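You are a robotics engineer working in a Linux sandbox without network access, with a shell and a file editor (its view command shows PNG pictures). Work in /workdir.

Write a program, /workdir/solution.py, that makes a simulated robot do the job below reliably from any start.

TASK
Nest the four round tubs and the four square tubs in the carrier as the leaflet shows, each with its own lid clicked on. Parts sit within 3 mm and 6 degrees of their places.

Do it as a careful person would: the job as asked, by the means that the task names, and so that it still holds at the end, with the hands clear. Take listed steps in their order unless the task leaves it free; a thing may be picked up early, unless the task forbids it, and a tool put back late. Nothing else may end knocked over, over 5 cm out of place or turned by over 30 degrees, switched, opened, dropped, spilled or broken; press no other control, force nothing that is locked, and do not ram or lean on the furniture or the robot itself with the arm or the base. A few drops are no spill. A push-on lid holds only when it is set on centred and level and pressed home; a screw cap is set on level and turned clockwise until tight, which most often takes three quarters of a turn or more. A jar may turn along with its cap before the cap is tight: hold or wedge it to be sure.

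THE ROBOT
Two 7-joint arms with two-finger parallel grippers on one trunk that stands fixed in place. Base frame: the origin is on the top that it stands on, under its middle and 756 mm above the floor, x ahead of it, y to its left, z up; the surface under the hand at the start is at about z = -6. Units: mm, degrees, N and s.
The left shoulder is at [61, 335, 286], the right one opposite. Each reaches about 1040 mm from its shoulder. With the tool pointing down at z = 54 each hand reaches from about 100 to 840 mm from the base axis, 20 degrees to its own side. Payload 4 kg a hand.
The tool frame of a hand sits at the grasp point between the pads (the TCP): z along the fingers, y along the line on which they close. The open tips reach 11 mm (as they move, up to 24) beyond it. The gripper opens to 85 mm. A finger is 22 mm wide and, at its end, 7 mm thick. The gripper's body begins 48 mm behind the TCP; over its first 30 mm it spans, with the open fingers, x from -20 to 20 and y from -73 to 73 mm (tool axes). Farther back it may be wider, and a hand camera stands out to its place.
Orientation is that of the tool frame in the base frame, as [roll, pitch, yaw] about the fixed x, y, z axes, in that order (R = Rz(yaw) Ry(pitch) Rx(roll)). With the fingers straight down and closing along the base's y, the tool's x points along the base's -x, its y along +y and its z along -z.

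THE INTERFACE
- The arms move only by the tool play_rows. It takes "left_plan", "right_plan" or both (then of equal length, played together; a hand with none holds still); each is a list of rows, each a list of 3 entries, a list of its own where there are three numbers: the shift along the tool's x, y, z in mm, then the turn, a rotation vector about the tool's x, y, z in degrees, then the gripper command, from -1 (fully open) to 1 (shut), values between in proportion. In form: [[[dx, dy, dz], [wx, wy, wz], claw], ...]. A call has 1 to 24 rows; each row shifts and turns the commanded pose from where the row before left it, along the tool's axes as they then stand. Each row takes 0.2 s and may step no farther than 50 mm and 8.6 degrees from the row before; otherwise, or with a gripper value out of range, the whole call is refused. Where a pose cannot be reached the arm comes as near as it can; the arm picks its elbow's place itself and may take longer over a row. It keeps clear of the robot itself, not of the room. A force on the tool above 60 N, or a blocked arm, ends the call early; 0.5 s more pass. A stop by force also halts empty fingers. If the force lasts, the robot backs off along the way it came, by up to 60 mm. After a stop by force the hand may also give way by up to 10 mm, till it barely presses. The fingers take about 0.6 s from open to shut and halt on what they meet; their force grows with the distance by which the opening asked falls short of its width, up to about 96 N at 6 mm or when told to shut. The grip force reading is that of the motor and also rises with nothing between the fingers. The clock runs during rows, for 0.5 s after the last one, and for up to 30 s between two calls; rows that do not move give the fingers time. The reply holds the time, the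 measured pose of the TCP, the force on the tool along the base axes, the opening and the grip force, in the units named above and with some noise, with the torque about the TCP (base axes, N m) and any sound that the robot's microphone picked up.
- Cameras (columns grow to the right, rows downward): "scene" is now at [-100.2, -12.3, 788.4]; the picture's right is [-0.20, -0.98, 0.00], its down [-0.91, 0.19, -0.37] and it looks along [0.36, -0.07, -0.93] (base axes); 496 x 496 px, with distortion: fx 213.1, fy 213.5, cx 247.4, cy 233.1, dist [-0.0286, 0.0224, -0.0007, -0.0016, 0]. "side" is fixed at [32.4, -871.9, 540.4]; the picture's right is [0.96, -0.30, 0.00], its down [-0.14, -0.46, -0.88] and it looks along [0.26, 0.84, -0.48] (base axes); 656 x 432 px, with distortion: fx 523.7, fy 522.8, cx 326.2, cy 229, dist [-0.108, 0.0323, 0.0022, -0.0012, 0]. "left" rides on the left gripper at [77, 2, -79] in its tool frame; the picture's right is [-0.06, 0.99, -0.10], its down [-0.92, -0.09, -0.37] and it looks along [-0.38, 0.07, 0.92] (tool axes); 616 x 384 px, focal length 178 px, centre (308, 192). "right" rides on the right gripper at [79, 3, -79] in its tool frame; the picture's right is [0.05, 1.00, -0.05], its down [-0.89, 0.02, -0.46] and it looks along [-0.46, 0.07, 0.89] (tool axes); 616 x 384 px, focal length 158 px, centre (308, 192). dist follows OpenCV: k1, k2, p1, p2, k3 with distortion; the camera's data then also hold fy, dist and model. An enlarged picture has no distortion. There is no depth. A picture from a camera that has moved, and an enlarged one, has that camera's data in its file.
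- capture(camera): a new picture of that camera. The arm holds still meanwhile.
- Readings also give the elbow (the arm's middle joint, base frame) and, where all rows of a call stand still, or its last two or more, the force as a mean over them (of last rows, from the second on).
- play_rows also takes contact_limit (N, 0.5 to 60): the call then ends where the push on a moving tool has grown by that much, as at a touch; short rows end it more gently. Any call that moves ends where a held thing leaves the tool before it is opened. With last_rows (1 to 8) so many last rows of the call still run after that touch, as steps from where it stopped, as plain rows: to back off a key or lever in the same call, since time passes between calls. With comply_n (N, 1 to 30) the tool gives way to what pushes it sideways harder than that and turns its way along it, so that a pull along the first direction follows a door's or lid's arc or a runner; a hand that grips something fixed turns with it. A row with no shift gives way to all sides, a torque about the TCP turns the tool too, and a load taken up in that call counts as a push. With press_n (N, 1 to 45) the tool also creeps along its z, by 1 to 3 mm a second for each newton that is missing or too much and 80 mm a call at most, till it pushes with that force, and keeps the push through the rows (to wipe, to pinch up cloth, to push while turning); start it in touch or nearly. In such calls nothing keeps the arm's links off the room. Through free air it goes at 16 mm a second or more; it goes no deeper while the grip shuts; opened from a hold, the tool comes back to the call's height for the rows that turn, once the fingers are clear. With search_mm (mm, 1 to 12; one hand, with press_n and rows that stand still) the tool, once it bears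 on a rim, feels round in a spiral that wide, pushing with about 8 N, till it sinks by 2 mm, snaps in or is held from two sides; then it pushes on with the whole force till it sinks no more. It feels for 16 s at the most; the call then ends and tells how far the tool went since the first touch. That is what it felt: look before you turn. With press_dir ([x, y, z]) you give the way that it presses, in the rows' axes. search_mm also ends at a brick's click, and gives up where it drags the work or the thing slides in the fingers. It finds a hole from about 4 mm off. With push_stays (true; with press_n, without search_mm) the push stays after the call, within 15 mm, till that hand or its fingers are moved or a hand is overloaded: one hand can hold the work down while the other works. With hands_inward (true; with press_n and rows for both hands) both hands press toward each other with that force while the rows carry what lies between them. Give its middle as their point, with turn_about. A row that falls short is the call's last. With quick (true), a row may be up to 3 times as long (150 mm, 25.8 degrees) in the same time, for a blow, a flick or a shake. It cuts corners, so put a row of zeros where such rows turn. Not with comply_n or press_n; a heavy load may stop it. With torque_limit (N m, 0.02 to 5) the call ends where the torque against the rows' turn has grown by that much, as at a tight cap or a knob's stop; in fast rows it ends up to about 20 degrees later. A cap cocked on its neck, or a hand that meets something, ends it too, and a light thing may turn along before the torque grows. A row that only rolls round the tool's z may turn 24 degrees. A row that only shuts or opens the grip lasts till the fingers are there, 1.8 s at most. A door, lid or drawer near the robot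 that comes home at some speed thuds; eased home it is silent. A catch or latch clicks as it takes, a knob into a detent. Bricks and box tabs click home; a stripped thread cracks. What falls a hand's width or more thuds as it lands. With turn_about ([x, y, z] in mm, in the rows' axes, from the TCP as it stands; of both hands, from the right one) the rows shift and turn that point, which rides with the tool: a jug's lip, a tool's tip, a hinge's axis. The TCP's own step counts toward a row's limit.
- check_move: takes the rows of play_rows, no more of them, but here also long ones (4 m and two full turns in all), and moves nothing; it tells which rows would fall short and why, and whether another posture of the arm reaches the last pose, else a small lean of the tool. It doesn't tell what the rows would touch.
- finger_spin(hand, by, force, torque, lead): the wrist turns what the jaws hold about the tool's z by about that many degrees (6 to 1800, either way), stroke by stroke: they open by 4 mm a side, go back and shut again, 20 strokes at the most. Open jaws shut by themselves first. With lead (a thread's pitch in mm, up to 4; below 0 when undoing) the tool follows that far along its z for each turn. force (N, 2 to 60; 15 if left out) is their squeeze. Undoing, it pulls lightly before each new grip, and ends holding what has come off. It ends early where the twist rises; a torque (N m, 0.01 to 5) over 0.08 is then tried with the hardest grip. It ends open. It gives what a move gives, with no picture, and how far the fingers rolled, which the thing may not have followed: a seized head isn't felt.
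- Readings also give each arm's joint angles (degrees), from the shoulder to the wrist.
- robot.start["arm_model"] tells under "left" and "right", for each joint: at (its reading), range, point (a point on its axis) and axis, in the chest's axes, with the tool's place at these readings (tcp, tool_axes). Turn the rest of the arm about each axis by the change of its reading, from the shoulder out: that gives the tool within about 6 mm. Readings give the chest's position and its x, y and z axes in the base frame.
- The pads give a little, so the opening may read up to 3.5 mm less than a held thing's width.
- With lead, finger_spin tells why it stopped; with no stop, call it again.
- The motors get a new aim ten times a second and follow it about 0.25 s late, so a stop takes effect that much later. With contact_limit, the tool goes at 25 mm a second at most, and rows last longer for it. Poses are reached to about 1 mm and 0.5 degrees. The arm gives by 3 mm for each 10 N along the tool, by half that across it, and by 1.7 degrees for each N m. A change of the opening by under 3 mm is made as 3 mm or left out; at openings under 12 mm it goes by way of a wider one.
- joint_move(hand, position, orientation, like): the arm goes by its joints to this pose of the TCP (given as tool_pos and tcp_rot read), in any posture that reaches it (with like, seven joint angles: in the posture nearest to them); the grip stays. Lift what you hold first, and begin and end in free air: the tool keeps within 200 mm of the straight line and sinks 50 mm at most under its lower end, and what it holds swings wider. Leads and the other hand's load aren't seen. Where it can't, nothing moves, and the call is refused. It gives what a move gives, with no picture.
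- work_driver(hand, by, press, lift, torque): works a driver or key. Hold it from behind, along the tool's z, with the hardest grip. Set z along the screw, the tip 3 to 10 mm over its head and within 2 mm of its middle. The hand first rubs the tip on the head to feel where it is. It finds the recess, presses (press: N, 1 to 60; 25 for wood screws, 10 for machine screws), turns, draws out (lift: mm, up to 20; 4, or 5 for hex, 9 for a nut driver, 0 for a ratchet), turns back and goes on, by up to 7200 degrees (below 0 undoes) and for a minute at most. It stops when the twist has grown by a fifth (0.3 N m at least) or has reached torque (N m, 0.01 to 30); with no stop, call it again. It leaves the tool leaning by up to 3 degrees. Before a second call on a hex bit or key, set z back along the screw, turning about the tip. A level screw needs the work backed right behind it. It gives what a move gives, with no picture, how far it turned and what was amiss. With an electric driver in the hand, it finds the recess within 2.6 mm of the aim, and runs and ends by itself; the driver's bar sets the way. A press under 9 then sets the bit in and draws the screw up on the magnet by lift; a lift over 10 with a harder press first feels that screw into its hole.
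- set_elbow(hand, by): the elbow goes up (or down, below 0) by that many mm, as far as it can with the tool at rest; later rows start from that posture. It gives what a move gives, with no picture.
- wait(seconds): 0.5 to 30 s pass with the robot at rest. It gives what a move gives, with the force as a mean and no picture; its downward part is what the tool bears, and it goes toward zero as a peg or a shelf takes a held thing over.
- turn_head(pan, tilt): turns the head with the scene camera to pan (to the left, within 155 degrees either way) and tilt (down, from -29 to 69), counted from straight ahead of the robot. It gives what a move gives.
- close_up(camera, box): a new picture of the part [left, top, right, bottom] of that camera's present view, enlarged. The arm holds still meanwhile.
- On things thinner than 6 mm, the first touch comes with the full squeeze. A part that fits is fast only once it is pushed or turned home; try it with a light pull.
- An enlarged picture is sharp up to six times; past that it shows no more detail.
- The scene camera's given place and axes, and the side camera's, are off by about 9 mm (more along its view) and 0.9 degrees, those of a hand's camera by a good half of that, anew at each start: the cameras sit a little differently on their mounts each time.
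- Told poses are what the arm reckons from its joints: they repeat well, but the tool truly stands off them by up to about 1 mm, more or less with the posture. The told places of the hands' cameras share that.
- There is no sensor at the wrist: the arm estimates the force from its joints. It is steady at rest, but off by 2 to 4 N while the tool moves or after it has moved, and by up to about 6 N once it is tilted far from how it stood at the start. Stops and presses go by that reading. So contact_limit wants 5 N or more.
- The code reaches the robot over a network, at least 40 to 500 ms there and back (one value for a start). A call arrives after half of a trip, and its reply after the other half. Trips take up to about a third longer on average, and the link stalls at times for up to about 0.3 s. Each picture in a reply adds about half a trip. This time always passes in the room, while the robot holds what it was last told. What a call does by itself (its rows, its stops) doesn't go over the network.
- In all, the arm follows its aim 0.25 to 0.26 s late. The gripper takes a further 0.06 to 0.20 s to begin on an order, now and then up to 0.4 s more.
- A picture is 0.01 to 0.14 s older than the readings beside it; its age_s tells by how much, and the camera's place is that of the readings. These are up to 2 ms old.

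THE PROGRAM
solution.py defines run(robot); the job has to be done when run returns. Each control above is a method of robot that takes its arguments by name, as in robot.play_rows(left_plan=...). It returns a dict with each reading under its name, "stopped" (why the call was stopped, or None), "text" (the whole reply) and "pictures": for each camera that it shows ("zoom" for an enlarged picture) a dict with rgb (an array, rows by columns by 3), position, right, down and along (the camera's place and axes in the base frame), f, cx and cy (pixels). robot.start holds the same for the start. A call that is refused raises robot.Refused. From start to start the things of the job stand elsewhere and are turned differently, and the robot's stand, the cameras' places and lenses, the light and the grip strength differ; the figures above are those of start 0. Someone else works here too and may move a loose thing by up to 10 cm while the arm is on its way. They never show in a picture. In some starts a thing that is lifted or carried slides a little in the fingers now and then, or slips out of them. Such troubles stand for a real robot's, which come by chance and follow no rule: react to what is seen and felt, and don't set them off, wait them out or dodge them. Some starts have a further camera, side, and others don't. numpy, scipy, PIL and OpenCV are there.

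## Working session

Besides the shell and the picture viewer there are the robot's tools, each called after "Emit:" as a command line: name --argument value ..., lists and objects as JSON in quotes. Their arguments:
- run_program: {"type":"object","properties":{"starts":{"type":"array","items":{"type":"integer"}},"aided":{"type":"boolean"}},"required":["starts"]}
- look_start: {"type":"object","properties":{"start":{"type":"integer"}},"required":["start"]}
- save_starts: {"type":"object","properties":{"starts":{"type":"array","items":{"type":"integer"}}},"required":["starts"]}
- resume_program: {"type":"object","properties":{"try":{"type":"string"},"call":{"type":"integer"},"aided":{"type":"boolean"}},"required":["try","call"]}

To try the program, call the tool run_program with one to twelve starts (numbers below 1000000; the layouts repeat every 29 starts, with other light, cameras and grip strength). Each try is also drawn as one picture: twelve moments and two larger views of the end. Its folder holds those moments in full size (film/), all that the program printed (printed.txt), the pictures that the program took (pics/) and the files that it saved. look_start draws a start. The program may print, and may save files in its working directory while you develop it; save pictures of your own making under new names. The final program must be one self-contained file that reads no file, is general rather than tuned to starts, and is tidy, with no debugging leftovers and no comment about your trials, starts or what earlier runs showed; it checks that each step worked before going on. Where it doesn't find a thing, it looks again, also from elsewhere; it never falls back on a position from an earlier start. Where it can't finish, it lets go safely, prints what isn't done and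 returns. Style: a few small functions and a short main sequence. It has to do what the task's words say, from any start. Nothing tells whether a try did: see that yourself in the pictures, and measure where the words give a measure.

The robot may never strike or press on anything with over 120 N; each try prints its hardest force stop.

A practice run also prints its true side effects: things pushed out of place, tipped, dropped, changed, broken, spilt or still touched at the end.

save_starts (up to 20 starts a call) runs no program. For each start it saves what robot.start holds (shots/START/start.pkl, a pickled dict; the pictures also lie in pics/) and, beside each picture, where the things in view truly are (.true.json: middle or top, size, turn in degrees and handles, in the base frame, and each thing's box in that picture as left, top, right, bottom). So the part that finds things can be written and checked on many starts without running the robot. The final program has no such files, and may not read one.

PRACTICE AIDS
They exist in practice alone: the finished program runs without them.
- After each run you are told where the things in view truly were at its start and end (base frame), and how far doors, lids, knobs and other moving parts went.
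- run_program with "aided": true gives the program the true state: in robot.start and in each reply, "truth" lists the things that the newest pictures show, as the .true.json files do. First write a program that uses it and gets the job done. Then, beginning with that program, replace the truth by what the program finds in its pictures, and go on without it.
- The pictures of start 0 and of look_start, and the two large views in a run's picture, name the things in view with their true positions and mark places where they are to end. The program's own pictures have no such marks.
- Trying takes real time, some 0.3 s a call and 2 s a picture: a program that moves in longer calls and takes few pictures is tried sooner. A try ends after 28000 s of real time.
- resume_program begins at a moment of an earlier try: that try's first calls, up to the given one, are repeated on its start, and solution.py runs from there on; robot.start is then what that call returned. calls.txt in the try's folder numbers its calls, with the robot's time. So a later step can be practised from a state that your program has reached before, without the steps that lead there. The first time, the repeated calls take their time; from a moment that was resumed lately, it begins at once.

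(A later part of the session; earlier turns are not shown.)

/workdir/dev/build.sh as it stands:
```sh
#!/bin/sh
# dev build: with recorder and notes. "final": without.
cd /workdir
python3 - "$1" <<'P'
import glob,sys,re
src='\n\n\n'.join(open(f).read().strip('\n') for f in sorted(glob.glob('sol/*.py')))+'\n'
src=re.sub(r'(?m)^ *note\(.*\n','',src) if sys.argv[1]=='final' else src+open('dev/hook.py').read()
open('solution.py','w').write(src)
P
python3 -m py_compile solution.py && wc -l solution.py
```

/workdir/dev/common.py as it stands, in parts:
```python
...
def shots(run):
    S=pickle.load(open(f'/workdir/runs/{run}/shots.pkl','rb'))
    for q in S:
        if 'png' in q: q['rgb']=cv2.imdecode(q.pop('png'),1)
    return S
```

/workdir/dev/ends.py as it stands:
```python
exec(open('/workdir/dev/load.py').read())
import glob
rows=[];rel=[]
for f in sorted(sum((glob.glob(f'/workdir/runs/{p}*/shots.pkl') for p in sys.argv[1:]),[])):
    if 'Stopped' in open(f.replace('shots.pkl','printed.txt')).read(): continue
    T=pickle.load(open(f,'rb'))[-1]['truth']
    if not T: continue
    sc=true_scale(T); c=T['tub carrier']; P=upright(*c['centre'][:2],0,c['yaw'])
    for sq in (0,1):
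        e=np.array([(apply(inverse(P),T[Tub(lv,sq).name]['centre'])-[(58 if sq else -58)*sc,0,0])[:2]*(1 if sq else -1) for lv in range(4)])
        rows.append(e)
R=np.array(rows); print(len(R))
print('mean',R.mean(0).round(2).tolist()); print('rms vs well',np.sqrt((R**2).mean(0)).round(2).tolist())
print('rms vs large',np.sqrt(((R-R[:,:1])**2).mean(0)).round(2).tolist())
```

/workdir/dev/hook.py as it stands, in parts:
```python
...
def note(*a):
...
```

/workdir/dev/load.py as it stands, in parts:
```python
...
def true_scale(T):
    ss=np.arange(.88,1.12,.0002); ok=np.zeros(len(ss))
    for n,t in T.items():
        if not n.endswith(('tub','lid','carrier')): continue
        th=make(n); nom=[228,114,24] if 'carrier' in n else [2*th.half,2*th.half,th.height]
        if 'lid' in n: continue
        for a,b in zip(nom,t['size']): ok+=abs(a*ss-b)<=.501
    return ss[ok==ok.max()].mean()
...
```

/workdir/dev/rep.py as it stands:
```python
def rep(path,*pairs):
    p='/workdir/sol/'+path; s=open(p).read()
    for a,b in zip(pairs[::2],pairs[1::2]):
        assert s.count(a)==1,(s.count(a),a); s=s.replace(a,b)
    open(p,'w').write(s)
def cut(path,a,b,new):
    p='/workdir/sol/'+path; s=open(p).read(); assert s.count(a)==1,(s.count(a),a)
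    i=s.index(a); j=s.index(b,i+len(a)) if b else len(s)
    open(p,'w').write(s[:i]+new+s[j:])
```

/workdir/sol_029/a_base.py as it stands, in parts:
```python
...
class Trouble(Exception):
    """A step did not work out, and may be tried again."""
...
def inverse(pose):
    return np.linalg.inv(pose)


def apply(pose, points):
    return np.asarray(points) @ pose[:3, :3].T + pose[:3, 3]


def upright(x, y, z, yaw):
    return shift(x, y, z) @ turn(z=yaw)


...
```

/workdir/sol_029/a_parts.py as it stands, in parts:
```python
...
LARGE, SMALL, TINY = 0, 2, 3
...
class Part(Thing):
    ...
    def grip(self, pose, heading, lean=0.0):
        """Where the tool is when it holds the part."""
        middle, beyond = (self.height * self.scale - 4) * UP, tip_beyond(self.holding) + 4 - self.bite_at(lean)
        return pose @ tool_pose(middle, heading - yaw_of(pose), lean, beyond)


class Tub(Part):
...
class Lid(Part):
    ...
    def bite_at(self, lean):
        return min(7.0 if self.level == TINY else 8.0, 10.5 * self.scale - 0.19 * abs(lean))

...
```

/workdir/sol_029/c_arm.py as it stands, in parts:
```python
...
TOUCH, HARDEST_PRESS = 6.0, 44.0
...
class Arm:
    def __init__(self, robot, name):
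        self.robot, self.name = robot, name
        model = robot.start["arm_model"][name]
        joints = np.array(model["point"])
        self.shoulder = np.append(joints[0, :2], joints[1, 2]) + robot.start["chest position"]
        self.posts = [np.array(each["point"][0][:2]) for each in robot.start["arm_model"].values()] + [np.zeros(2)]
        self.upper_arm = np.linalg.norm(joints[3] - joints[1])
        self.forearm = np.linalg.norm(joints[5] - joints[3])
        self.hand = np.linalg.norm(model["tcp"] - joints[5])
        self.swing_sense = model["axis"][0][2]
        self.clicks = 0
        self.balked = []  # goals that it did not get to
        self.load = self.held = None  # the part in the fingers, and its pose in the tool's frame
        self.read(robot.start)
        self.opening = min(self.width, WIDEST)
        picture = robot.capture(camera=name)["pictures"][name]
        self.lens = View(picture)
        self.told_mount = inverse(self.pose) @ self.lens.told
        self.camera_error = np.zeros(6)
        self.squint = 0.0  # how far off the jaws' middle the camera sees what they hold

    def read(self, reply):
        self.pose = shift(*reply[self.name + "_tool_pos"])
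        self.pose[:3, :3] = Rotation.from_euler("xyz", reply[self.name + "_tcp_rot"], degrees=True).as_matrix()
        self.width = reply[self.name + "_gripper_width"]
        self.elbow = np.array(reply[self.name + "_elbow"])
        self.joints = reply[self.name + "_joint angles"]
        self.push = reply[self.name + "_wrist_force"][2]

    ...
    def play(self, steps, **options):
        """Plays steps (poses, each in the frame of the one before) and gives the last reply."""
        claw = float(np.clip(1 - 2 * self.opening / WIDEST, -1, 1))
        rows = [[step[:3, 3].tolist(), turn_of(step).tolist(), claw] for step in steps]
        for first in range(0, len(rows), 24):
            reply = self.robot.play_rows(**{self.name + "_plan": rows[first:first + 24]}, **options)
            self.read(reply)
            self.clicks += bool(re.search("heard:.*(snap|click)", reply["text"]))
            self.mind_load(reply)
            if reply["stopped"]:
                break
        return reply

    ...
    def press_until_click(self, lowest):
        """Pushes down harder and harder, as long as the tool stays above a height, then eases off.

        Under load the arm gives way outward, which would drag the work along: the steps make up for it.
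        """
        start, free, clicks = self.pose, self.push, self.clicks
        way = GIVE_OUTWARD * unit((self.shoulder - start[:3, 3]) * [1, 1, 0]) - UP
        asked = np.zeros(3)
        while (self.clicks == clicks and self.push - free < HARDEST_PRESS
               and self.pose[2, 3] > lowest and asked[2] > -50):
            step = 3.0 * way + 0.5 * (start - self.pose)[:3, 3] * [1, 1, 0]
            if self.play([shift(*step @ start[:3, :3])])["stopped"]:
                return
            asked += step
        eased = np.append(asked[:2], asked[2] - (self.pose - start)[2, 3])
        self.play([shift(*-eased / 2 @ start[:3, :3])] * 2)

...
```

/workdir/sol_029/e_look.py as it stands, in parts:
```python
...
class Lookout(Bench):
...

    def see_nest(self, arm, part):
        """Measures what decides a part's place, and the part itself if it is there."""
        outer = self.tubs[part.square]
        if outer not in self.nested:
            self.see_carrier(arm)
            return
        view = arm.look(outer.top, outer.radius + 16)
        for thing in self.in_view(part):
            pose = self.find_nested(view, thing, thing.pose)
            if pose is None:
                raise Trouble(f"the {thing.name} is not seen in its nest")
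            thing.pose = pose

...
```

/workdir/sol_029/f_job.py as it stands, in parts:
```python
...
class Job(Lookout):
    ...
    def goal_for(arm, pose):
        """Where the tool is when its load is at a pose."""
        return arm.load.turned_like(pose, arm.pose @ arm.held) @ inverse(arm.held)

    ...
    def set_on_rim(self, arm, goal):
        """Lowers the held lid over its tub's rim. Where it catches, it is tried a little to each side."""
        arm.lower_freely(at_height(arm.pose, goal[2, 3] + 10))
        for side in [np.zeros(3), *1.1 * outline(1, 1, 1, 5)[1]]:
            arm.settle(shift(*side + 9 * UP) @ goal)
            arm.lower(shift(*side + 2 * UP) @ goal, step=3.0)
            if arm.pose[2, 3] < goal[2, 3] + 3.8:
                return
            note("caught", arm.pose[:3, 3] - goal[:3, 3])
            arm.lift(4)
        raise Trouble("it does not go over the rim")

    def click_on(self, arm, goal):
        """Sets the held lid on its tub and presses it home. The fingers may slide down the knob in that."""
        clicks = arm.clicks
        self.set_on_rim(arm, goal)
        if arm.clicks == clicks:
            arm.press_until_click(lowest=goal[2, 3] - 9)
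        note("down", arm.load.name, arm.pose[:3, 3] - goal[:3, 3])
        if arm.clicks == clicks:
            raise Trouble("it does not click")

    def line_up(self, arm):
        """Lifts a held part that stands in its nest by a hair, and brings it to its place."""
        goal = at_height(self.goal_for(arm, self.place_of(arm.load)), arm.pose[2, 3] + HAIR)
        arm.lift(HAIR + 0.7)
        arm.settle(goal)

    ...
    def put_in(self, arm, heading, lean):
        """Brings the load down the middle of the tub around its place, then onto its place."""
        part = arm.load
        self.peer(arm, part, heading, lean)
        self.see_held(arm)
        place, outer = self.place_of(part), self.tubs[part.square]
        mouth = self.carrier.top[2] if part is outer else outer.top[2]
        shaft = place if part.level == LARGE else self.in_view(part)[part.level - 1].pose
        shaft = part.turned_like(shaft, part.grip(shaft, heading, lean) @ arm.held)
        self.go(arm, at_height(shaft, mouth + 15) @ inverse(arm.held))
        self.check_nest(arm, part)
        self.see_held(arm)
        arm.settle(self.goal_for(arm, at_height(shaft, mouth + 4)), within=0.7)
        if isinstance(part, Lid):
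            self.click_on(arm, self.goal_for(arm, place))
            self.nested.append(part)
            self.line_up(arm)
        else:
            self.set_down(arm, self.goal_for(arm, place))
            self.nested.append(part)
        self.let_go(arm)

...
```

```bash
cd /workdir && PYTHONPATH=dev python3 - <<'E'
from rep import *
rep('c_arm.py','''        self.clicks = 0
''','''        self.clicked = False
''','''            self.clicks += bool(''','''            self.clicked |= bool(''',
'''        start, free, clicks = self.pose, self.push, self.clicks
''','''        start, free = self.pose, self.push
''','''        while (self.clicks == clicks and self.push - free < HARDEST_PRESS
               and self.pose[2, 3] > lowest and asked[2] > -50):
''','''        while not self.clicked and self.push - free < HARDEST_PRESS and self.pose[2, 3] > lowest and asked[2] > -50:
''')
rep('a_parts.py','min(7.0 if self.level == TINY else 8.0,','min(8.0 if self.level == TINY else 9.5,')
rep('f_job.py','''            if arm.pose[2, 3] < goal[2, 3] + 3.8:
''','''            if arm.clicked or arm.pose[2, 3] < goal[2, 3] + 3.8:
''','''            self.click_on(arm, self.goal_for(arm, place))
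            self.nested.append(part)
''','''            self.click_on(arm, place)
''')
cut('f_job.py','    def click_on(','    def line_up(','''    def click_on(self, arm, place):
        """Sets the held lid on its tub and presses it home. The fingers may slide down the knob in that."""
        lid, arm.clicked = arm.load, False
        try:
            self.set_on_rim(arm, self.goal_for(arm, place))
            arm.press_until_click(lowest=lid.grip(place, 0)[2, 3] - 8)
        finally:
            if arm.clicked:
                self.nested.append(lid)
        note("down", lid.name, arm.pose[:3, 3] - lid.grip(place, 0)[:3, 3])
        if not arm.clicked:
            raise Trouble("it does not click")

''')
E
grep -n 'clicks' sol/*.py; sed -n '/def click_on/,/def put_aside/p' sol/f_job.py; dev/build.sh
```

```text
    def click_on(self, arm, place):
        """Sets the held lid on its tub and presses it home. The fingers may slide down the knob in that."""
        lid, arm.clicked = arm.load, False
        try:
            self.set_on_rim(arm, self.goal_for(arm, place))
            arm.press_until_click(lowest=lid.grip(place, 0)[2, 3] - 8)
        finally:
            if arm.clicked:
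                self.nested.append(lid)
        note("down", lid.name, arm.pose[:3, 3] - lid.grip(place, 0)[:3, 3])
        if not arm.clicked:
            raise Trouble("it does not click")

    def line_up(self, arm):
        """Lifts a held part that stands in its nest by a hair, and brings it to its place."""
        goal = at_height(self.goal_for(arm, self.place_of(arm.load)), arm.pose[2, 3] + HAIR)
        arm.lift(HAIR + 0.7)
        arm.settle(goal)

    def put_aside(self, arm, spot, heading, lean):
1649 solution.py
```

Emit:
run_program --starts '[112,113,114,115,116,117,118,119,120,121,122,123]' --aided true

```text
start 112: the program ran to its end; ended at 1552 s after 980 calls; force stops 0; side effects: none; picture: runs/030_start112/film.png
truly, at the start (base frame, mm): tub carrier middle [263.0, -60.0, 3.0], turned 2.0 degrees; tiny round tub middle [218.0, -411.0, 24.0], turned 175.0 degrees; small round tub middle [233.0, -241.0, 33.0], turned -61.0 degrees; medium round tub middle [320.0, 131.0, 43.0], turned -166.0 degrees; large round tub middle [416.0, 151.0, 52.0], turned -59.0 degrees; tiny square tub middle [236.0, 330.0, 24.0], turned -167.0 degrees; small square tub middle [212.0, 153.0, 33.0], turned 3.0 degrees; medium square tub middle [337.0, -254.0, 43.0], turned -101.0 degrees; large square tub middle [445.0, -243.0, 52.0], turned 145.0 degrees; tiny round lid middle [318.0, 343.0, 22.0], turned -96.0 degrees; small round lid middle [247.0, -335.0, 22.0], turned -175.0 degrees; medium round lid middle [328.0, -342.0, 22.0], turned -131.0 degrees; large round lid middle [432.0, -361.0, 22.0], turned 116.0 degrees; tiny square lid middle [321.0, -434.0, 22.0], turned 145.0 degrees; small square lid middle [206.0, 242.0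, 22.0], turned -2.0 degrees; medium square lid middle [311.0, 224.0, 22.0], turned -154.0 degrees
truly, at the end (base frame, mm): tub carrier middle [263.0, -60.0, 3.0], turned 2.0 degrees; tiny round tub middle [207.0, -62.0, 17.0], turned 109.0 degrees; small round tub middle [208.0, -62.0, 24.0], turned -148.0 degrees; medium round tub middle [208.0, -62.0, 30.0], turned 167.0 degrees; large round tub middle [208.0, -62.0, 36.0], turned -72.0 degrees; tiny square tub middle [316.0, -58.0, 17.0], turned -179.0 degrees; small square tub middle [316.0, -58.0, 24.0], turned -89.0 degrees; medium square tub middle [316.0, -58.0, 30.0], turned -89.0 degrees; large square tub middle [316.0, -58.0, 36.0], turned 91.0 degrees; tiny round lid middle [207.0, -62.0, 33.0], turned -31.0 degrees; small round lid middle [208.0, -62.0, 48.0], turned 97.0 degrees; medium round lid middle [208.0, -62.0, 64.0], turned -71.0 degrees; large round lid middle [208.0, -62.0, 79.0], turned 147.0 degrees; tiny square lid middle [316.0, -58.0, 33.0], turned 91.0 degrees; small square lid middle [316.0, -58.0, 48.0], turned -89.0 degrees; medium square lid middle [316.0, -58.0, 64.0], turned -179.0 degrees
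END 1.1 1.1 1.1 1.1 1.1 1.1 2.1 2.1 0.9 0.9 0.9 0.9 0.9 0.9 0.9
real 1781 cpu 63 pics 165

start 113: the program ran to its end; ended at 1319 s after 821 calls; force stops 0; side effects: none; picture: runs/030_start113/film.png
truly, at the start (base frame, mm): tub carrier middle [358.0, -86.0, 6.0], turned 178.0 degrees; tiny round tub middle [299.0, -263.0, 29.0], turned -127.0 degrees; small round tub middle [210.0, -450.0, 38.0], turned 122.0 degrees; medium round tub middle [294.0, -457.0, 47.0], turned -71.0 degrees; large round tub middle [507.0, 246.0, 57.0], turned 96.0 degrees; tiny square tub middle [255.0, 108.0, 29.0], turned -107.0 degrees; small square tub middle [262.0, 293.0, 38.0], turned 93.0 degrees; medium square tub middle [370.0, 296.0, 47.0], turned -110.0 degrees; large square tub middle [391.0, -483.0, 57.0], turned 81.0 degrees; tiny round lid middle [215.0, -290.0, 27.0], turned 15.0 degrees; small round lid middle [265.0, 217.0, 27.0], turned -120.0 degrees; medium round lid middle [283.0, -367.0, 27.0], turned 5.0 degrees; large round lid middle [463.0, 128.0, 27.0], turned 106.0 degrees; tiny square lid middle [378.0, 93.0, 27.0], turned 156.0 degrees; small square lid middle [177.0, -362.0, 27.0], turned 178.0 degrees; medium square lid middle [361.0, 182.0, 27.0], turned 7.0 degrees
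truly, at the end (base frame, mm): tub carrier middle [358.0, -86.0, 6.0], turned 178.0 degrees; tiny round tub middle [412.0, -88.0, 20.0], turned -88.0 degrees; small round tub middle [413.0, -87.0, 26.0], turned 178.0 degrees; medium round tub middle [413.0, -88.0, 33.0], turned -14.0 degrees; large round tub middle [413.0, -87.0, 39.0], turned 63.0 degrees; tiny square tub middle [303.0, -85.0, 20.0], turned 88.0 degrees; small square tub middle [303.0, -86.0, 26.0], turned 88.0 degrees; medium square tub middle [303.0, -85.0, 33.0], turned 178.0 degrees; large square tub middle [304.0, -84.0, 39.0], turned 178.0 degrees; tiny round lid middle [412.0, -88.0, 36.0], turned 27.0 degrees; small round lid middle [413.0, -87.0, 52.0], turned -168.0 degrees; medium round lid middle [413.0, -88.0, 67.0], turned 46.0 degrees; large round lid middle [413.0, -87.0, 83.0], turned 88.0 degrees; tiny square lid middle [303.0, -85.0, 36.0], turned 88.0 degrees; small square lid middle [303.0, -86.0, 52.0], turned 88.0 degrees; medium square lid middle [303.0, -85.0, 67.0], turned -92.0 degrees
tiny round tub: it is not in the fingers
END 0.9 0.9 0.1 0.1 0.9 0.9 0.9 0.9 0.9 0.9 0.9 1.9 1.9 0.9 0.9
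real 1457 cpu 59 pics 170

start 114: the program ran to its end; ended at 1264 s after 945 calls; force stops 0; side effects: none; picture: runs/030_start114/film.png
truly, at the start (base frame, mm): tub carrier middle [292.0, 66.0, 6.0], turned 156.0 degrees; tiny round tub middle [201.0, -71.0, 30.0], turned -142.0 degrees; small round tub middle [137.0, -240.0, 39.0], turned -54.0 degrees; medium round tub middle [242.0, -254.0, 48.0], turned -56.0 degrees; large round tub middle [329.0, -272.0, 57.0], turned 44.0 degrees; tiny square tub middle [291.0, 258.0, 30.0], turned 116.0 degrees; small square tub middle [311.0, 437.0, 39.0], turned -122.0 degrees; medium square tub middle [392.0, 410.0, 48.0], turned -174.0 degrees; large square tub middle [502.0, 371.0, 57.0], turned 90.0 degrees; tiny round lid middle [376.0, 233.0, 27.0], turned -179.0 degrees; small round lid middle [176.0, -155.0, 27.0], turned -76.0 degrees; medium round lid middle [386.0, 308.0, 27.0], turned -98.0 degrees; large round lid middle [369.0, -149.0, 27.0], turned 168.0 degrees; tiny square lid middle [291.0, -72.0, 27.0], turned -32.0 degrees; small square lid middle [283.0, 365.0, 27.0], turned 44.0 degrees; medium square lid middle [256.0, -145.0, 27.0], turned 1.0 degrees
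truly, at the end (base frame, mm): tub carrier middle [292.0, 66.0, 6.0], turned 156.0 degrees; tiny round tub middle [341.0, 43.0, 21.0], turned -101.0 degrees; small round tub middle [341.0, 43.0, 27.0], turned -110.0 degrees; medium round tub middle [341.0, 43.0, 33.0], turned -22.0 degrees; large round tub middle [341.0, 43.0, 40.0], turned 80.0 degrees; tiny square tub middle [242.0, 88.0, 21.0], turned -114.0 degrees; small square tub middle [241.0, 88.0, 27.0], turned -114.0 degrees; medium square tub middle [242.0, 88.0, 33.0], turned 156.0 degrees; large square tub middle [241.0, 88.0, 40.0], turned 67.0 degrees; tiny round lid middle [341.0, 43.0, 37.0], turned 172.0 degrees; small round lid middle [341.0, 43.0, 52.0], turned -71.0 degrees; medium round lid middle [341.0, 43.0, 68.0], turned -138.0 degrees; large round lid middle [341.0, 43.0, 83.0], turned -171.0 degrees; tiny square lid middle [242.0, 88.0, 37.0], turned 66.0 degrees; small square lid middle [241.0, 88.0, 52.0], turned -24.0 degrees; medium square lid middle [242.0, 88.0, 68.0], turned 66.0 degrees
small square lid: it is not where it was
END 1.2 1.2 1.2 1.2 1.2 1.2 1.2 1.2 1.1 0.2 0.2 1.1 1.1 0.2 0.2
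real 1409 cpu 68 pics 175

start 115: the program ran to its end; ended at 1483 s after 1058 calls; force stops 0; side effects: none; picture: runs/030_start115/film.png
truly, at the start (base frame, mm): tub carrier middle [301.0, 337.0, 8.0], turned 11.0 degrees; tiny round tub middle [223.0, 722.0, 29.0], turned 70.0 degrees; small round tub middle [146.0, 520.0, 38.0], turned 82.0 degrees; medium round tub middle [245.0, 520.0, 48.0], turned 161.0 degrees; large round tub middle [344.0, 529.0, 57.0], turned -69.0 degrees; tiny square tub middle [260.0, -148.0, 29.0], turned -153.0 degrees; small square tub middle [198.0, 32.0, 38.0], turned 165.0 degrees; medium square tub middle [282.0, 39.0, 48.0], turned -178.0 degrees; large square tub middle [386.0, 61.0, 57.0], turned -1.0 degrees; tiny round lid middle [141.0, 677.0, 26.0], turned 53.0 degrees; small round lid middle [219.0, -43.0, 26.0], turned 45.0 degrees; medium round lid middle [215.0, 640.0, 26.0], turned 85.0 degrees; large round lid middle [311.0, 673.0, 26.0], turned 47.0 degrees; tiny square lid middle [368.0, -137.0, 26.0], turned -171.0 degrees; small square lid middle [115.0, 606.0, 26.0], turned 20.0 degrees; medium square lid middle [310.0, -66.0, 26.0], turned 126.0 degrees
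truly, at the end (base frame, mm): tub carrier middle [301.0, 337.0, 8.0], turned 11.0 degrees; tiny round tub middle [247.0, 325.0, 23.0], turned 144.0 degrees; small round tub middle [247.0, 325.0, 29.0], turned 32.0 degrees; medium round tub middle [247.0, 324.0, 36.0], turned 66.0 degrees; large round tub middle [247.0, 325.0, 43.0], turned -118.0 degrees; tiny square tub middle [359.0, 348.0, 23.0], turned -170.0 degrees; small square tub middle [359.0, 348.0, 29.0], turned -79.0 degrees; medium square tub middle [358.0, 348.0, 36.0], turned -79.0 degrees; large square tub middle [358.0, 348.0, 43.0], turned 11.0 degrees; tiny round lid middle [247.0, 325.0, 39.0], turned 64.0 degrees; small round lid middle [247.0, 325.0, 55.0], turned 54.0 degrees; medium round lid middle [247.0, 324.0, 71.0], turned -25.0 degrees; large round lid middle [247.0, 325.0, 88.0], turned -92.0 degrees; tiny square lid middle [359.0, 348.0, 39.0], turned -170.0 degrees; small square lid middle [359.0, 348.0, 55.0], turned 11.0 degrees; medium square lid middle [358.0, 348.0, 71.0], turned -169.0 degrees
END 2.1 2.1 2.8 2.8 2.1 2.1 2.1 2.1 1.3 1.3 1.3 2.3 2.3 2.3 2.3
real 1686 cpu 81 pics 184

start 116: the program ran to its end; ended at 1222 s after 921 calls; force stops 0; side effects: none; picture: runs/030_start116/film.png
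truly, at the start (base frame, mm): tub carrier middle [335.0, -76.0, 6.0], turned -31.0 degrees; tiny round tub middle [425.0, -454.0, 28.0], turned -17.0 degrees; small round tub middle [431.0, -261.0, 38.0], turned -29.0 degrees; medium round tub middle [312.0, -266.0, 47.0], turned 97.0 degrees; large round tub middle [221.0, -281.0, 57.0], turned -105.0 degrees; tiny square tub middle [312.0, -441.0, 28.0], turned 135.0 degrees; small square tub middle [428.0, 115.0, 38.0], turned -44.0 degrees; medium square tub middle [340.0, 133.0, 47.0], turned -174.0 degrees; large square tub middle [235.0, 136.0, 57.0], turned 5.0 degrees; tiny round lid middle [324.0, 325.0, 26.0], turned 125.0 degrees; small round lid middle [432.0, -334.0, 26.0], turned -82.0 degrees; medium round lid middle [352.0, -370.0, 26.0], turned 75.0 degrees; large round lid middle [240.0, -389.0, 26.0], turned -7.0 degrees; tiny square lid middle [427.0, 289.0, 26.0], turned -88.0 degrees; small square lid middle [447.0, 212.0, 26.0], turned 165.0 degrees; medium square lid middle [340.0, 237.0, 26.0], turned -81.0 degrees
truly, at the end (base frame, mm): tub carrier middle [334.0, -76.0, 6.0], turned -31.0 degrees; tiny round tub middle [284.0, -45.0, 21.0], turned 69.0 degrees; small round tub middle [284.0, -45.0, 27.0], turned 90.0 degrees; medium round tub middle [285.0, -45.0, 34.0], turned 97.0 degrees; large round tub middle [285.0, -44.0, 41.0], turned -61.0 degrees; tiny square tub middle [383.0, -105.0, 21.0], turned 149.0 degrees; small square tub middle [384.0, -105.0, 27.0], turned -31.0 degrees; medium square tub middle [384.0, -105.0, 34.0], turned 149.0 degrees; large square tub middle [385.0, -106.0, 41.0], turned -31.0 degrees; tiny round lid middle [284.0, -45.0, 38.0], turned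 121.0 degrees; small round lid middle [284.0, -45.0, 54.0], turned -128.0 degrees; medium round lid middle [285.0, -45.0, 71.0], turned 134.0 degrees; large round lid middle [285.0, -44.0, 87.0], turned 8.0 degrees; tiny square lid middle [383.0, -105.0, 38.0], turned -31.0 degrees; small square lid middle [384.0, -105.0, 54.0], turned 149.0 degrees; medium square lid middle [384.0, -105.0, 71.0], turned -121.0 degrees
medium square tub: it is not where it was
END 2.2 2.2 1.3 1.3 1.2 1.2 1.2 1.2 1.3 0.9 0.9 0.9 0.9 1.1 1.1
real 1393 cpu 63 pics 169

start 117: the program ran to its end; ended at 1029 s after 817 calls; force stops 0; side effects: none; picture: runs/030_start117/film.png
truly, at the start (base frame, mm): tub carrier middle [325.0, 194.0, 6.0], turned 90.0 degrees; tiny round tub middle [362.0, -187.0, 28.0], turned -143.0 degrees; small round tub middle [395.0, 17.0, 38.0], turned -126.0 degrees; medium round tub middle [291.0, 8.0, 48.0], turned -68.0 degrees; large round tub middle [193.0, -10.0, 58.0], turned -52.0 degrees; tiny square tub middle [467.0, 665.0, 28.0], turned 154.0 degrees; small square tub middle [483.0, 477.0, 38.0], turned -123.0 degrees; medium square tub middle [376.0, 469.0, 48.0], turned -131.0 degrees; large square tub middle [269.0, 473.0, 58.0], turned -4.0 degrees; tiny round lid middle [375.0, 669.0, 25.0], turned 90.0 degrees; small round lid middle [474.0, 584.0, 25.0], turned 63.0 degrees; medium round lid middle [295.0, -100.0, 25.0], turned 104.0 degrees; large round lid middle [172.0, -119.0, 25.0], turned 61.0 degrees; tiny square lid middle [288.0, -213.0, 25.0], turned 34.0 degrees; small square lid middle [387.0, -112.0, 25.0], turned -171.0 degrees; medium square lid middle [377.0, 581.0, 25.0], turned 177.0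 degrees
truly, at the end (base frame, mm): tub carrier middle [325.0, 194.0, 6.0], turned 90.0 degrees; tiny round tub middle [325.0, 133.0, 21.0], turned -99.0 degrees; small round tub middle [325.0, 133.0, 28.0], turned -141.0 degrees; medium round tub middle [324.0, 133.0, 35.0], turned -68.0 degrees; large round tub middle [326.0, 133.0, 42.0], turned -52.0 degrees; tiny square tub middle [325.0, 254.0, 21.0], turned 90.0 degrees; small square tub middle [324.0, 255.0, 28.0], turned 90.0 degrees; medium square tub middle [324.0, 255.0, 35.0], turned 180.0 degrees; large square tub middle [324.0, 255.0, 42.0], turned 0.0 degrees; tiny round lid middle [325.0, 133.0, 39.0], turned 75.0 degrees; small round lid middle [325.0, 133.0, 56.0], turned -42.0 degrees; medium round lid middle [324.0, 133.0, 73.0], turned 119.0 degrees; large round lid middle [326.0, 133.0, 90.0], turned 106.0 degrees; tiny square lid middle [325.0, 254.0, 39.0], turned 90.0 degrees; small square lid middle [324.0, 255.0, 56.0], turned -90.0 degrees; medium square lid middle [324.0, 255.0, 73.0], turned -180.0 degrees
END 1.2 1.2 1.2 1.2 0.7 0.7 0.7 0.7 1.2 1.2 1.2 1.2 1.2 0.3 0.3
real 1173 cpu 56 pics 155

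start 118: the program ran to its end; ended at 1575 s after 1037 calls; force stops 0; side effects: none; picture: runs/030_start118/film.png
truly, at the start (base frame, mm): tub carrier middle [286.0, 257.0, 8.0], turned -19.0 degrees; tiny round tub middle [351.0, -165.0, 32.0], turned -31.0 degrees; small round tub middle [151.0, 465.0, 42.0], turned -36.0 degrees; medium round tub middle [227.0, 486.0, 51.0], turned -63.0 degrees; large round tub middle [355.0, 522.0, 61.0], turned 144.0 degrees; tiny square tub middle [222.0, 681.0, 32.0], turned 93.0 degrees; small square tub middle [199.0, 4.0, 42.0], turned 11.0 degrees; medium square tub middle [306.0, 16.0, 51.0], turned -123.0 degrees; large square tub middle [426.0, 42.0, 61.0], turned 105.0 degrees; tiny round lid middle [109.0, 653.0, 29.0], turned 172.0 degrees; small round lid middle [247.0, -72.0, 29.0], turned -34.0 degrees; medium round lid middle [333.0, -84.0, 29.0], turned 24.0 degrees; large round lid middle [313.0, 659.0, 29.0], turned 64.0 degrees; tiny square lid middle [268.0, -156.0, 29.0], turned 40.0 degrees; small square lid middle [129.0, 546.0, 29.0], turned 80.0 degrees; medium square lid middle [217.0, 575.0, 29.0], turned 3.0 degrees
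truly, at the end (base frame, mm): tub carrier middle [286.0, 257.0, 8.0], turned -19.0 degrees; tiny round tub middle [232.0, 276.0, 23.0], turned 38.0 degrees; small round tub middle [231.0, 277.0, 30.0], turned -113.0 degrees; medium round tub middle [230.0, 276.0, 37.0], turned -95.0 degrees; large round tub middle [231.0, 277.0, 44.0], turned 142.0 degrees; tiny square tub middle [341.0, 239.0, 23.0], turned 71.0 degrees; small square tub middle [342.0, 239.0, 30.0], turned 70.0 degrees; medium square tub middle [342.0, 239.0, 37.0], turned -109.0 degrees; large square tub middle [342.0, 239.0, 44.0], turned 161.0 degrees; tiny round lid middle [232.0, 276.0, 40.0], turned 138.0 degrees; small round lid middle [231.0, 277.0, 57.0], turned 23.0 degrees; medium round lid middle [230.0, 276.0, 74.0], turned 52.0 degrees; large round lid middle [231.0, 277.0, 91.0], turned 46.0 degrees; tiny square lid middle [341.0, 238.0, 40.0], turned -19.0 degrees; small square lid middle [342.0, 239.0, 57.0], turned -20.0 degrees; medium square lid middle [342.0, 239.0, 74.0], turned -109.0 degrees
END 1.1 1.1 0.3 0.3 1.1 1.1 1.8 1.8 1.2 1.2 1.2 1.2 1.2 1.5 0.8
real 1867 cpu 79 pics 183

start 119: the program ran to its end; ended at 1228 s after 946 calls; force stops 0; side effects: none; picture: runs/030_start119/film.png
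truly, at the start (base frame, mm): tub carrier middle [278.0, -30.0, 9.0], turned 161.0 degrees; tiny round tub middle [318.0, -434.0, 31.0], turned -157.0 degrees; small round tub middle [231.0, 149.0, 41.0], turned -106.0 degrees; medium round tub middle [312.0, 150.0, 52.0], turned -172.0 degrees; large round tub middle [419.0, 173.0, 62.0], turned -32.0 degrees; tiny square tub middle [328.0, 317.0, 31.0], turned -100.0 degrees; small square tub middle [284.0, -277.0, 41.0], turned -6.0 degrees; medium square tub middle [386.0, -271.0, 52.0], turned 93.0 degrees; large square tub middle [485.0, -254.0, 62.0], turned 99.0 degrees; tiny round lid middle [197.0, 318.0, 29.0], turned -177.0 degrees; small round lid middle [221.0, 228.0, 29.0], turned -73.0 degrees; medium round lid middle [307.0, 243.0, 29.0], turned -88.0 degrees; large round lid middle [517.0, -368.0, 29.0], turned 169.0 degrees; tiny square lid middle [423.0, -444.0, 29.0], turned -16.0 degrees; small square lid middle [274.0, -363.0, 29.0], turned 79.0 degrees; medium square lid middle [395.0, -365.0, 29.0], turned 99.0 degrees
truly, at the end (base frame, mm): tub carrier middle [277.0, -30.0, 9.0], turned 161.0 degrees; tiny round tub middle [335.0, -50.0, 25.0], turned 123.0 degrees; small round tub middle [334.0, -49.0, 32.0], turned -111.0 degrees; medium round tub middle [334.0, -49.0, 40.0], turned 169.0 degrees; large round tub middle [334.0, -51.0, 47.0], turned -51.0 degrees; tiny square tub middle [220.0, -9.0, 25.0], turned 72.0 degrees; small square tub middle [219.0, -10.0, 32.0], turned 161.0 degrees; medium square tub middle [220.0, -9.0, 40.0], turned 161.0 degrees; large square tub middle [219.0, -9.0, 47.0], turned 160.0 degrees; tiny round lid middle [335.0, -50.0, 43.0], turned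 -154.0 degrees; small round lid middle [334.0, -49.0, 60.0], turned -133.0 degrees; medium round lid middle [334.0, -49.0, 78.0], turned -123.0 degrees; large round lid middle [334.0, -51.0, 95.0], turned 179.0 degrees; tiny square lid middle [220.0, -9.0, 43.0], turned 71.0 degrees; small square lid middle [219.0, -10.0, 60.0], turned 71.0 degrees; medium square lid middle [220.0, -9.0, 78.0], turned 161.0 degrees
small square tub: it is not where it was
END 1.3 1.3 1.1 1.1 1.1 1.1 0.3 0.3 1.2 1.3 1.3 0.3 0.3 1.3 1.3
real 1417 cpu 61 pics 170

start 120: the program ran to its end; ended at 1659 s after 991 calls; force stops 0; side effects: none; picture: runs/030_start120/film.png
truly, at the start (base frame, mm): tub carrier middle [265.0, 275.0, 2.0], turned -114.0 degrees; tiny round tub middle [305.0, 664.0, 23.0], turned -111.0 degrees; small round tub middle [182.0, 470.0, 32.0], turned -34.0 degrees; medium round tub middle [268.0, 468.0, 41.0], turned -166.0 degrees; large round tub middle [376.0, 468.0, 50.0], turned -28.0 degrees; tiny square tub middle [142.0, -100.0, 23.0], turned 39.0 degrees; small square tub middle [187.0, 73.0, 32.0], turned 47.0 degrees; medium square tub middle [276.0, 44.0, 41.0], turned 157.0 degrees; large square tub middle [385.0, 31.0, 50.0], turned 9.0 degrees; tiny round lid middle [279.0, -133.0, 21.0], turned -75.0 degrees; small round lid middle [160.0, 587.0, 21.0], turned -132.0 degrees; medium round lid middle [259.0, -38.0, 21.0], turned 72.0 degrees; large round lid middle [371.0, 606.0, 21.0], turned 141.0 degrees; tiny square lid middle [211.0, 658.0, 21.0], turned -141.0 degrees; small square lid middle [157.0, -14.0, 21.0], turned 76.0 degrees; medium square lid middle [279.0, 579.0, 21.0], turned 115.0 degrees
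truly, at the end (base frame, mm): tub carrier middle [265.0, 275.0, 2.0], turned -114.0 degrees; tiny round tub middle [285.0, 325.0, 16.0], turned -92.0 degrees; small round tub middle [285.0, 326.0, 22.0], turned -149.0 degrees; medium round tub middle [286.0, 326.0, 28.0], turned 111.0 degrees; large round tub middle [286.0, 325.0, 35.0], turned -6.0 degrees; tiny square tub middle [242.0, 224.0, 16.0], turned 67.0 degrees; small square tub middle [242.0, 224.0, 22.0], turned 66.0 degrees; medium square tub middle [242.0, 226.0, 28.0], turned 156.0 degrees; large square tub middle [242.0, 226.0, 34.0], turned 66.0 degrees; tiny round lid middle [285.0, 325.0, 31.0], turned -54.0 degrees; small round lid middle [285.0, 326.0, 47.0], turned 114.0 degrees; medium round lid middle [286.0, 326.0, 62.0], turned 94.0 degrees; large round lid middle [286.0, 325.0, 77.0], turned 103.0 degrees; tiny square lid middle [242.0, 224.0, 31.0], turned 157.0 degrees; small square lid middle [242.0, 224.0, 47.0], turned 156.0 degrees; medium square lid middle [242.0, 226.0, 62.0], turned 66.0 degrees
END 1.3 1.3 2.1 2.1 2.7 2.7 2.1 2.1 1.2 1.2 1.2 2.3 2.3 2.3 2.3
real 1885 cpu 72 pics 179

start 121: the program ran to its end; ended at 1891 s after 1159 calls; force stops 0; side effects: none; picture: runs/030_start121/film.png
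truly, at the start (base frame, mm): tub carrier middle [258.0, 274.0, 11.0], turned -93.0 degrees; tiny round tub middle [206.0, 67.0, 33.0], turned 36.0 degrees; small round tub middle [243.0, -115.0, 43.0], turned 68.0 degrees; medium round tub middle [325.0, -93.0, 52.0], turned 18.0 degrees; large round tub middle [430.0, -86.0, 62.0], turned 178.0 degrees; tiny square tub middle [294.0, 89.0, 33.0], turned -154.0 degrees; small square tub middle [113.0, 687.0, 43.0], turned 106.0 degrees; medium square tub middle [227.0, 693.0, 52.0], turned -164.0 degrees; large square tub middle [322.0, 715.0, 62.0], turned 10.0 degrees; tiny round lid middle [284.0, 501.0, 31.0], turned 92.0 degrees; small round lid middle [215.0, -22.0, 31.0], turned 61.0 degrees; medium round lid middle [306.0, -6.0, 31.0], turned -64.0 degrees; large round lid middle [407.0, 38.0, 31.0], turned 13.0 degrees; tiny square lid middle [173.0, 500.0, 31.0], turned -117.0 degrees; small square lid middle [149.0, 587.0, 31.0], turned 12.0 degrees; medium square lid middle [235.0, 589.0, 31.0], turned 105.0 degrees
truly, at the end (base frame, mm): tub carrier middle [258.0, 274.0, 11.0], turned -93.0 degrees; tiny round tub middle [260.0, 332.0, 26.0], turned 79.0 degrees; small round tub middle [261.0, 331.0, 33.0], turned 94.0 degrees; medium round tub middle [261.0, 333.0, 40.0], turned 44.0 degrees; large round tub middle [261.0, 333.0, 46.0], turned -141.0 degrees; tiny square tub middle [255.0, 216.0, 26.0], turned -3.0 degrees; small square tub middle [255.0, 216.0, 33.0], turned 87.0 degrees; medium square tub middle [256.0, 217.0, 40.0], turned -3.0 degrees; large square tub middle [256.0, 216.0, 46.0], turned 177.0 degrees; tiny round lid middle [260.0, 332.0, 43.0], turned -32.0 degrees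; small round lid middle [261.0, 331.0, 60.0], turned 72.0 degrees; medium round lid middle [261.0, 333.0, 76.0], turned -54.0 degrees; large round lid middle [261.0, 333.0, 93.0], turned 39.0 degrees; tiny square lid middle [255.0, 216.0, 43.0], turned 177.0 degrees; small square lid middle [255.0, 216.0, 60.0], turned -3.0 degrees; medium square lid middle [256.0, 217.0, 76.0], turned -3.0 degrees
! 832 r ['travel', 'go'] ['stopped in row 11 (right hand): the held thing left the tool; the commanded pose is now the measured one']
small square lid: it slipped out of the fingers
END 0.8 0.8 0.8 0.8 1.2 1.2 1.1 1.1 1.1 1.6 1.6 0.2 0.2 0.2 0.2
real 2269 cpu 74 pics 194

start 122: the program ran to its end; ended at 1403 s after 1016 calls; force stops 0; side effects: none; picture: runs/030_start122/film.png
truly, at the start (base frame, mm): tub carrier middle [274.0, 371.0, 3.0], turned -146.0 degrees; tiny round tub middle [389.0, -28.0, 25.0], turned -165.0 degrees; small round tub middle [365.0, 143.0, 35.0], turned 11.0 degrees; medium round tub middle [284.0, 135.0, 45.0], turned -122.0 degrees; large round tub middle [191.0, 112.0, 55.0], turned -58.0 degrees; tiny square tub middle [293.0, -43.0, 25.0], turned 75.0 degrees; small square tub middle [324.0, 563.0, 35.0], turned 66.0 degrees; medium square tub middle [231.0, 524.0, 45.0], turned -73.0 degrees; large square tub middle [140.0, 490.0, 55.0], turned -66.0 degrees; tiny round lid middle [237.0, 721.0, 23.0], turned -65.0 degrees; small round lid middle [294.0, 647.0, 23.0], turned -13.0 degrees; medium round lid middle [299.0, 41.0, 23.0], turned -167.0 degrees; large round lid middle [200.0, -13.0, 23.0], turned 89.0 degrees; tiny square lid middle [174.0, 706.0, 23.0], turned -14.0 degrees; small square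 lid middle [397.0, 62.0, 23.0], turned 36.0 degrees; medium square lid middle [202.0, 622.0, 23.0], turned -72.0 degrees
truly, at the end (base frame, mm): tub carrier middle [274.0, 371.0, 3.0], turned -146.0 degrees; tiny round tub middle [322.0, 405.0, 19.0], turned 3.0 degrees; small round tub middle [321.0, 405.0, 25.0], turned 73.0 degrees; medium round tub middle [322.0, 405.0, 32.0], turned -43.0 degrees; large round tub middle [322.0, 406.0, 39.0], turned 35.0 degrees; tiny square tub middle [225.0, 338.0, 19.0], turned 125.0 degrees; small square tub middle [225.0, 338.0, 25.0], turned 35.0 degrees; medium square tub middle [225.0, 338.0, 32.0], turned -56.0 degrees; large square tub middle [225.0, 339.0, 39.0], turned -56.0 degrees; tiny round lid middle [322.0, 405.0, 36.0], turned -17.0 degrees; small round lid middle [321.0, 405.0, 52.0], turned 50.0 degrees; medium round lid middle [322.0, 405.0, 69.0], turned -88.0 degrees; large round lid middle [322.0, 406.0, 86.0], turned -178.0 degrees; tiny square lid middle [225.0, 338.0, 36.0], turned 35.0 degrees; small square lid middle [225.0, 338.0, 52.0], turned 125.0 degrees; medium square lid middle [225.0, 338.0, 69.0], turned -56.0 degrees
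END 2.3 2.3 1.3 1.3 2.1 2.1 1.3 1.3 0.9 0.3 0.3 0.3 0.3 0.3 0.3
real 1638 cpu 63 pics 179

start 123: the program ran to its end; ended at 1153 s after 907 calls; force stops 0; side effects: none; picture: runs/030_start123/film.png
truly, at the start (base frame, mm): tub carrier middle [324.0, 226.0, 12.0], turned 173.0 degrees; tiny round tub middle [404.0, 648.0, 35.0], turned -12.0 degrees; small round tub middle [290.0, 410.0, 45.0], turned -129.0 degrees; medium round tub middle [391.0, 444.0, 55.0], turned -125.0 degrees; large round tub middle [484.0, 411.0, 66.0], turned 159.0 degrees; tiny square tub middle [305.0, 623.0, 35.0], turned -92.0 degrees; small square tub middle [198.0, 39.0, 45.0], turned -111.0 degrees; medium square tub middle [292.0, 43.0, 55.0], turned 179.0 degrees; large square tub middle [392.0, 45.0, 66.0], turned 90.0 degrees; tiny round lid middle [296.0, -159.0, 32.0], turned -34.0 degrees; small round lid middle [195.0, -40.0, 32.0], turned -131.0 degrees; medium round lid middle [298.0, -55.0, 32.0], turned 175.0 degrees; large round lid middle [399.0, -94.0, 32.0], turned 106.0 degrees; tiny square lid middle [226.0, -163.0, 32.0], turned 55.0 degrees; small square lid middle [292.0, 543.0, 32.0], turned 85.0 degrees; medium square lid middle [395.0, 540.0, 32.0], turned 90.0 degrees
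truly, at the end (base frame, mm): tub carrier middle [324.0, 226.0, 12.0], turned 173.0 degrees; tiny round tub middle [386.0, 217.0, 28.0], turned 13.0 degrees; small round tub middle [385.0, 217.0, 35.0], turned -165.0 degrees; medium round tub middle [385.0, 218.0, 42.0], turned -161.0 degrees; large round tub middle [385.0, 217.0, 49.0], turned 122.0 degrees; tiny square tub middle [264.0, 233.0, 28.0], turned -97.0 degrees; small square tub middle [265.0, 234.0, 35.0], turned -7.0 degrees; medium square tub middle [265.0, 233.0, 42.0], turned 173.0 degrees; large square tub middle [264.0, 233.0, 49.0], turned 83.0 degrees; tiny round lid middle [386.0, 217.0, 45.0], turned -39.0 degrees; small round lid middle [385.0, 217.0, 63.0], turned -76.0 degrees; medium round lid middle [385.0, 218.0, 80.0], turned -147.0 degrees; large round lid middle [385.0, 217.0, 98.0], turned 129.0 degrees; tiny square lid middle [264.0, 233.0, 45.0], turned -97.0 degrees; small square lid middle [265.0, 234.0, 63.0], turned -97.0 degrees; medium square lid middle [265.0, 233.0, 80.0], turned -7.0 degrees
END 1.5 1.5 0.5 0.5 1.5 1.5 1.9 1.9 1.0 1.9 1.9 1.9 1.9 1.0 1.0
real 1298 cpu 60 pics 166
```

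```bash
cd /workdir && cp -r sol sol_030; python3 dev/ends.py 030; cat > /tmp/t.py <<'E'
exec(open('/workdir/dev/load.py').read())
A=[];B=[];Cc=[];M=[]
for f in sorted(glob.glob('/workdir/runs/02[34]*/shots.pkl')+glob.glob('/workdir/runs/030*/shots.pkl')):
    if 'Stopped' in open(f.replace('shots.pkl','printed.txt')).read(): continue
    S=pickle.load(open(f,'rb')); sc=true_scale(S[-1]['truth'])
    for sq in (0,1):
        n=Tub(0,sq).name
        def e(T):
            c=T['tub carrier']; P=upright(*c['centre'][:2],0,c['yaw']); return (apply(inverse(P),T[n]['centre'])-[(58 if sq else -58)*sc,0,0])[:2]*(1 if sq else -1)
        a=[q for q in S if q['part']==n and 'see_nest' in q['stack']][-1]; b=[q for q in S if q['part']==n.replace('tub','lid') and 'see_nest' in q['stack']][0]
        A.append([e(a['truth']),e(b['truth']),e(S[-1]['truth'])])
A=np.array(A)
for k,x in (('round',A[::2]),('square',A[1::2])): print(k,len(x),'mean',x.mean(0).round(2).tolist(),'rms',np.sqrt((x**2).mean(0)).round(2).tolist())
print('common',np.sqrt((((A[1::2]-A[::2])/2)**2).mean(0)).round(2).tolist(),'opposed',np.sqrt((((A[1::2]+A[::2])/2)**2).mean(0)).round(2).tolist())
E
python3 /tmp/t.py; grep '^#' runs/030_start113/moves.txt | grep -B4 -A12 TROUBLE | cut -c1-150
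```

```text
24
mean [[0.16, 0.07], [-0.0, 0.23], [0.1, 0.31], [0.03, 0.14]]
rms vs well [[0.75, 1.09], [0.82, 0.98], [1.02, 1.05], [1.1, 0.84]]
rms vs large [[0.0, 0.0], [0.62, 0.81], [0.79, 0.84], [0.93, 0.74]]
round 31 mean [[0.0, -0.11], [0.07, -0.2], [0.07, -0.1]] rms [[0.61, 0.67], [0.69, 0.76], [0.76, 1.12]]
square 31 mean [[-0.01, -0.01], [-0.01, 0.08], [0.11, 0.19]] rms [[0.57, 0.58], [0.59, 0.56], [0.6, 0.74]]
common [[0.42, 0.49], [0.5, 0.51], [0.5, 0.72]] opposed [[0.41, 0.39], [0.4, 0.44], [0.46, 0.61]]
# 296 move tiny round tub 1.05 right 0 15.00 12.70 False
# 301 see tiny round tub 0.91 at[298.8,-262.8,29.0] ERR[-0.2,0.2,-0.0]
# 303 see tiny round tub 0.74 at[298.9,-262.8,29.4] ERR[-0.1,0.2,0.4]
# 310 held tiny round tub 0.22 0.23 2.72 [-14.7,-9.4,-8.2] at[283.8,-272.0,126.4] ERR[-9.2,-50.0,119.4]
# 310 TROUBLE tiny round tub it is not in the fingers
# 313 seek carrier 0.39 at[358.9,-86.6,5.5] ERR[0.9,-0.6,-0.5] a0.1
# 315 seek tiny round tub 0.45 0.00 at[292.8,-221.3,6.0] ERR[-0.2,0.7,-1.0]
# 323 seek2 tiny round tub 0.82 0.00 at[293.4,-222.9,5.7] ERR[0.4,-0.9,-1.3]
# 323 move tiny round tub 1.91 left 0 300.00 -17.38 False
# 333 see tiny round tub 0.74 at[292.5,-220.7,6.8] ERR[-0.5,1.3,-0.2]
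# 335 see tiny round tub 0.65 at[292.4,-220.7,7.1] ERR[-0.6,1.3,0.1]
# 341 held tiny round tub 0.58 0.57 0.98 [0.5,0.9,-0.0] at[291.8,-219.9,133.7] ERR[-0.2,1.1,0.7]
# 344 nest large round tub 0.69 0.18 resid [-1.0,1.3] at[413.5,-87.2,38.7] ERR[0.5,0.8,-0.3]
# 344 nest medium round tub 0.61 1.82 resid [-1.1,1.4] at[413.8,-86.9,32.3] ERR[-0.2,1.1,-0.7]
# 344 nest small round tub 0.66 0.14 resid [-0.9,1.7] at[412.9,-86.6,25.9] ERR[-0.1,0.4,-0.1]
# 345 held tiny round tub 0.56 0.57 1.18 [-0.4,0.2,-0.4] at[339.1,-64.0,150.6] ERR[-0.9,1.0,0.6] TILT1
# 349 check large round tub 0.49 1.01 at[412.5,-87.1,38.7] ERR[-0.5,0.9,-0.3]
```

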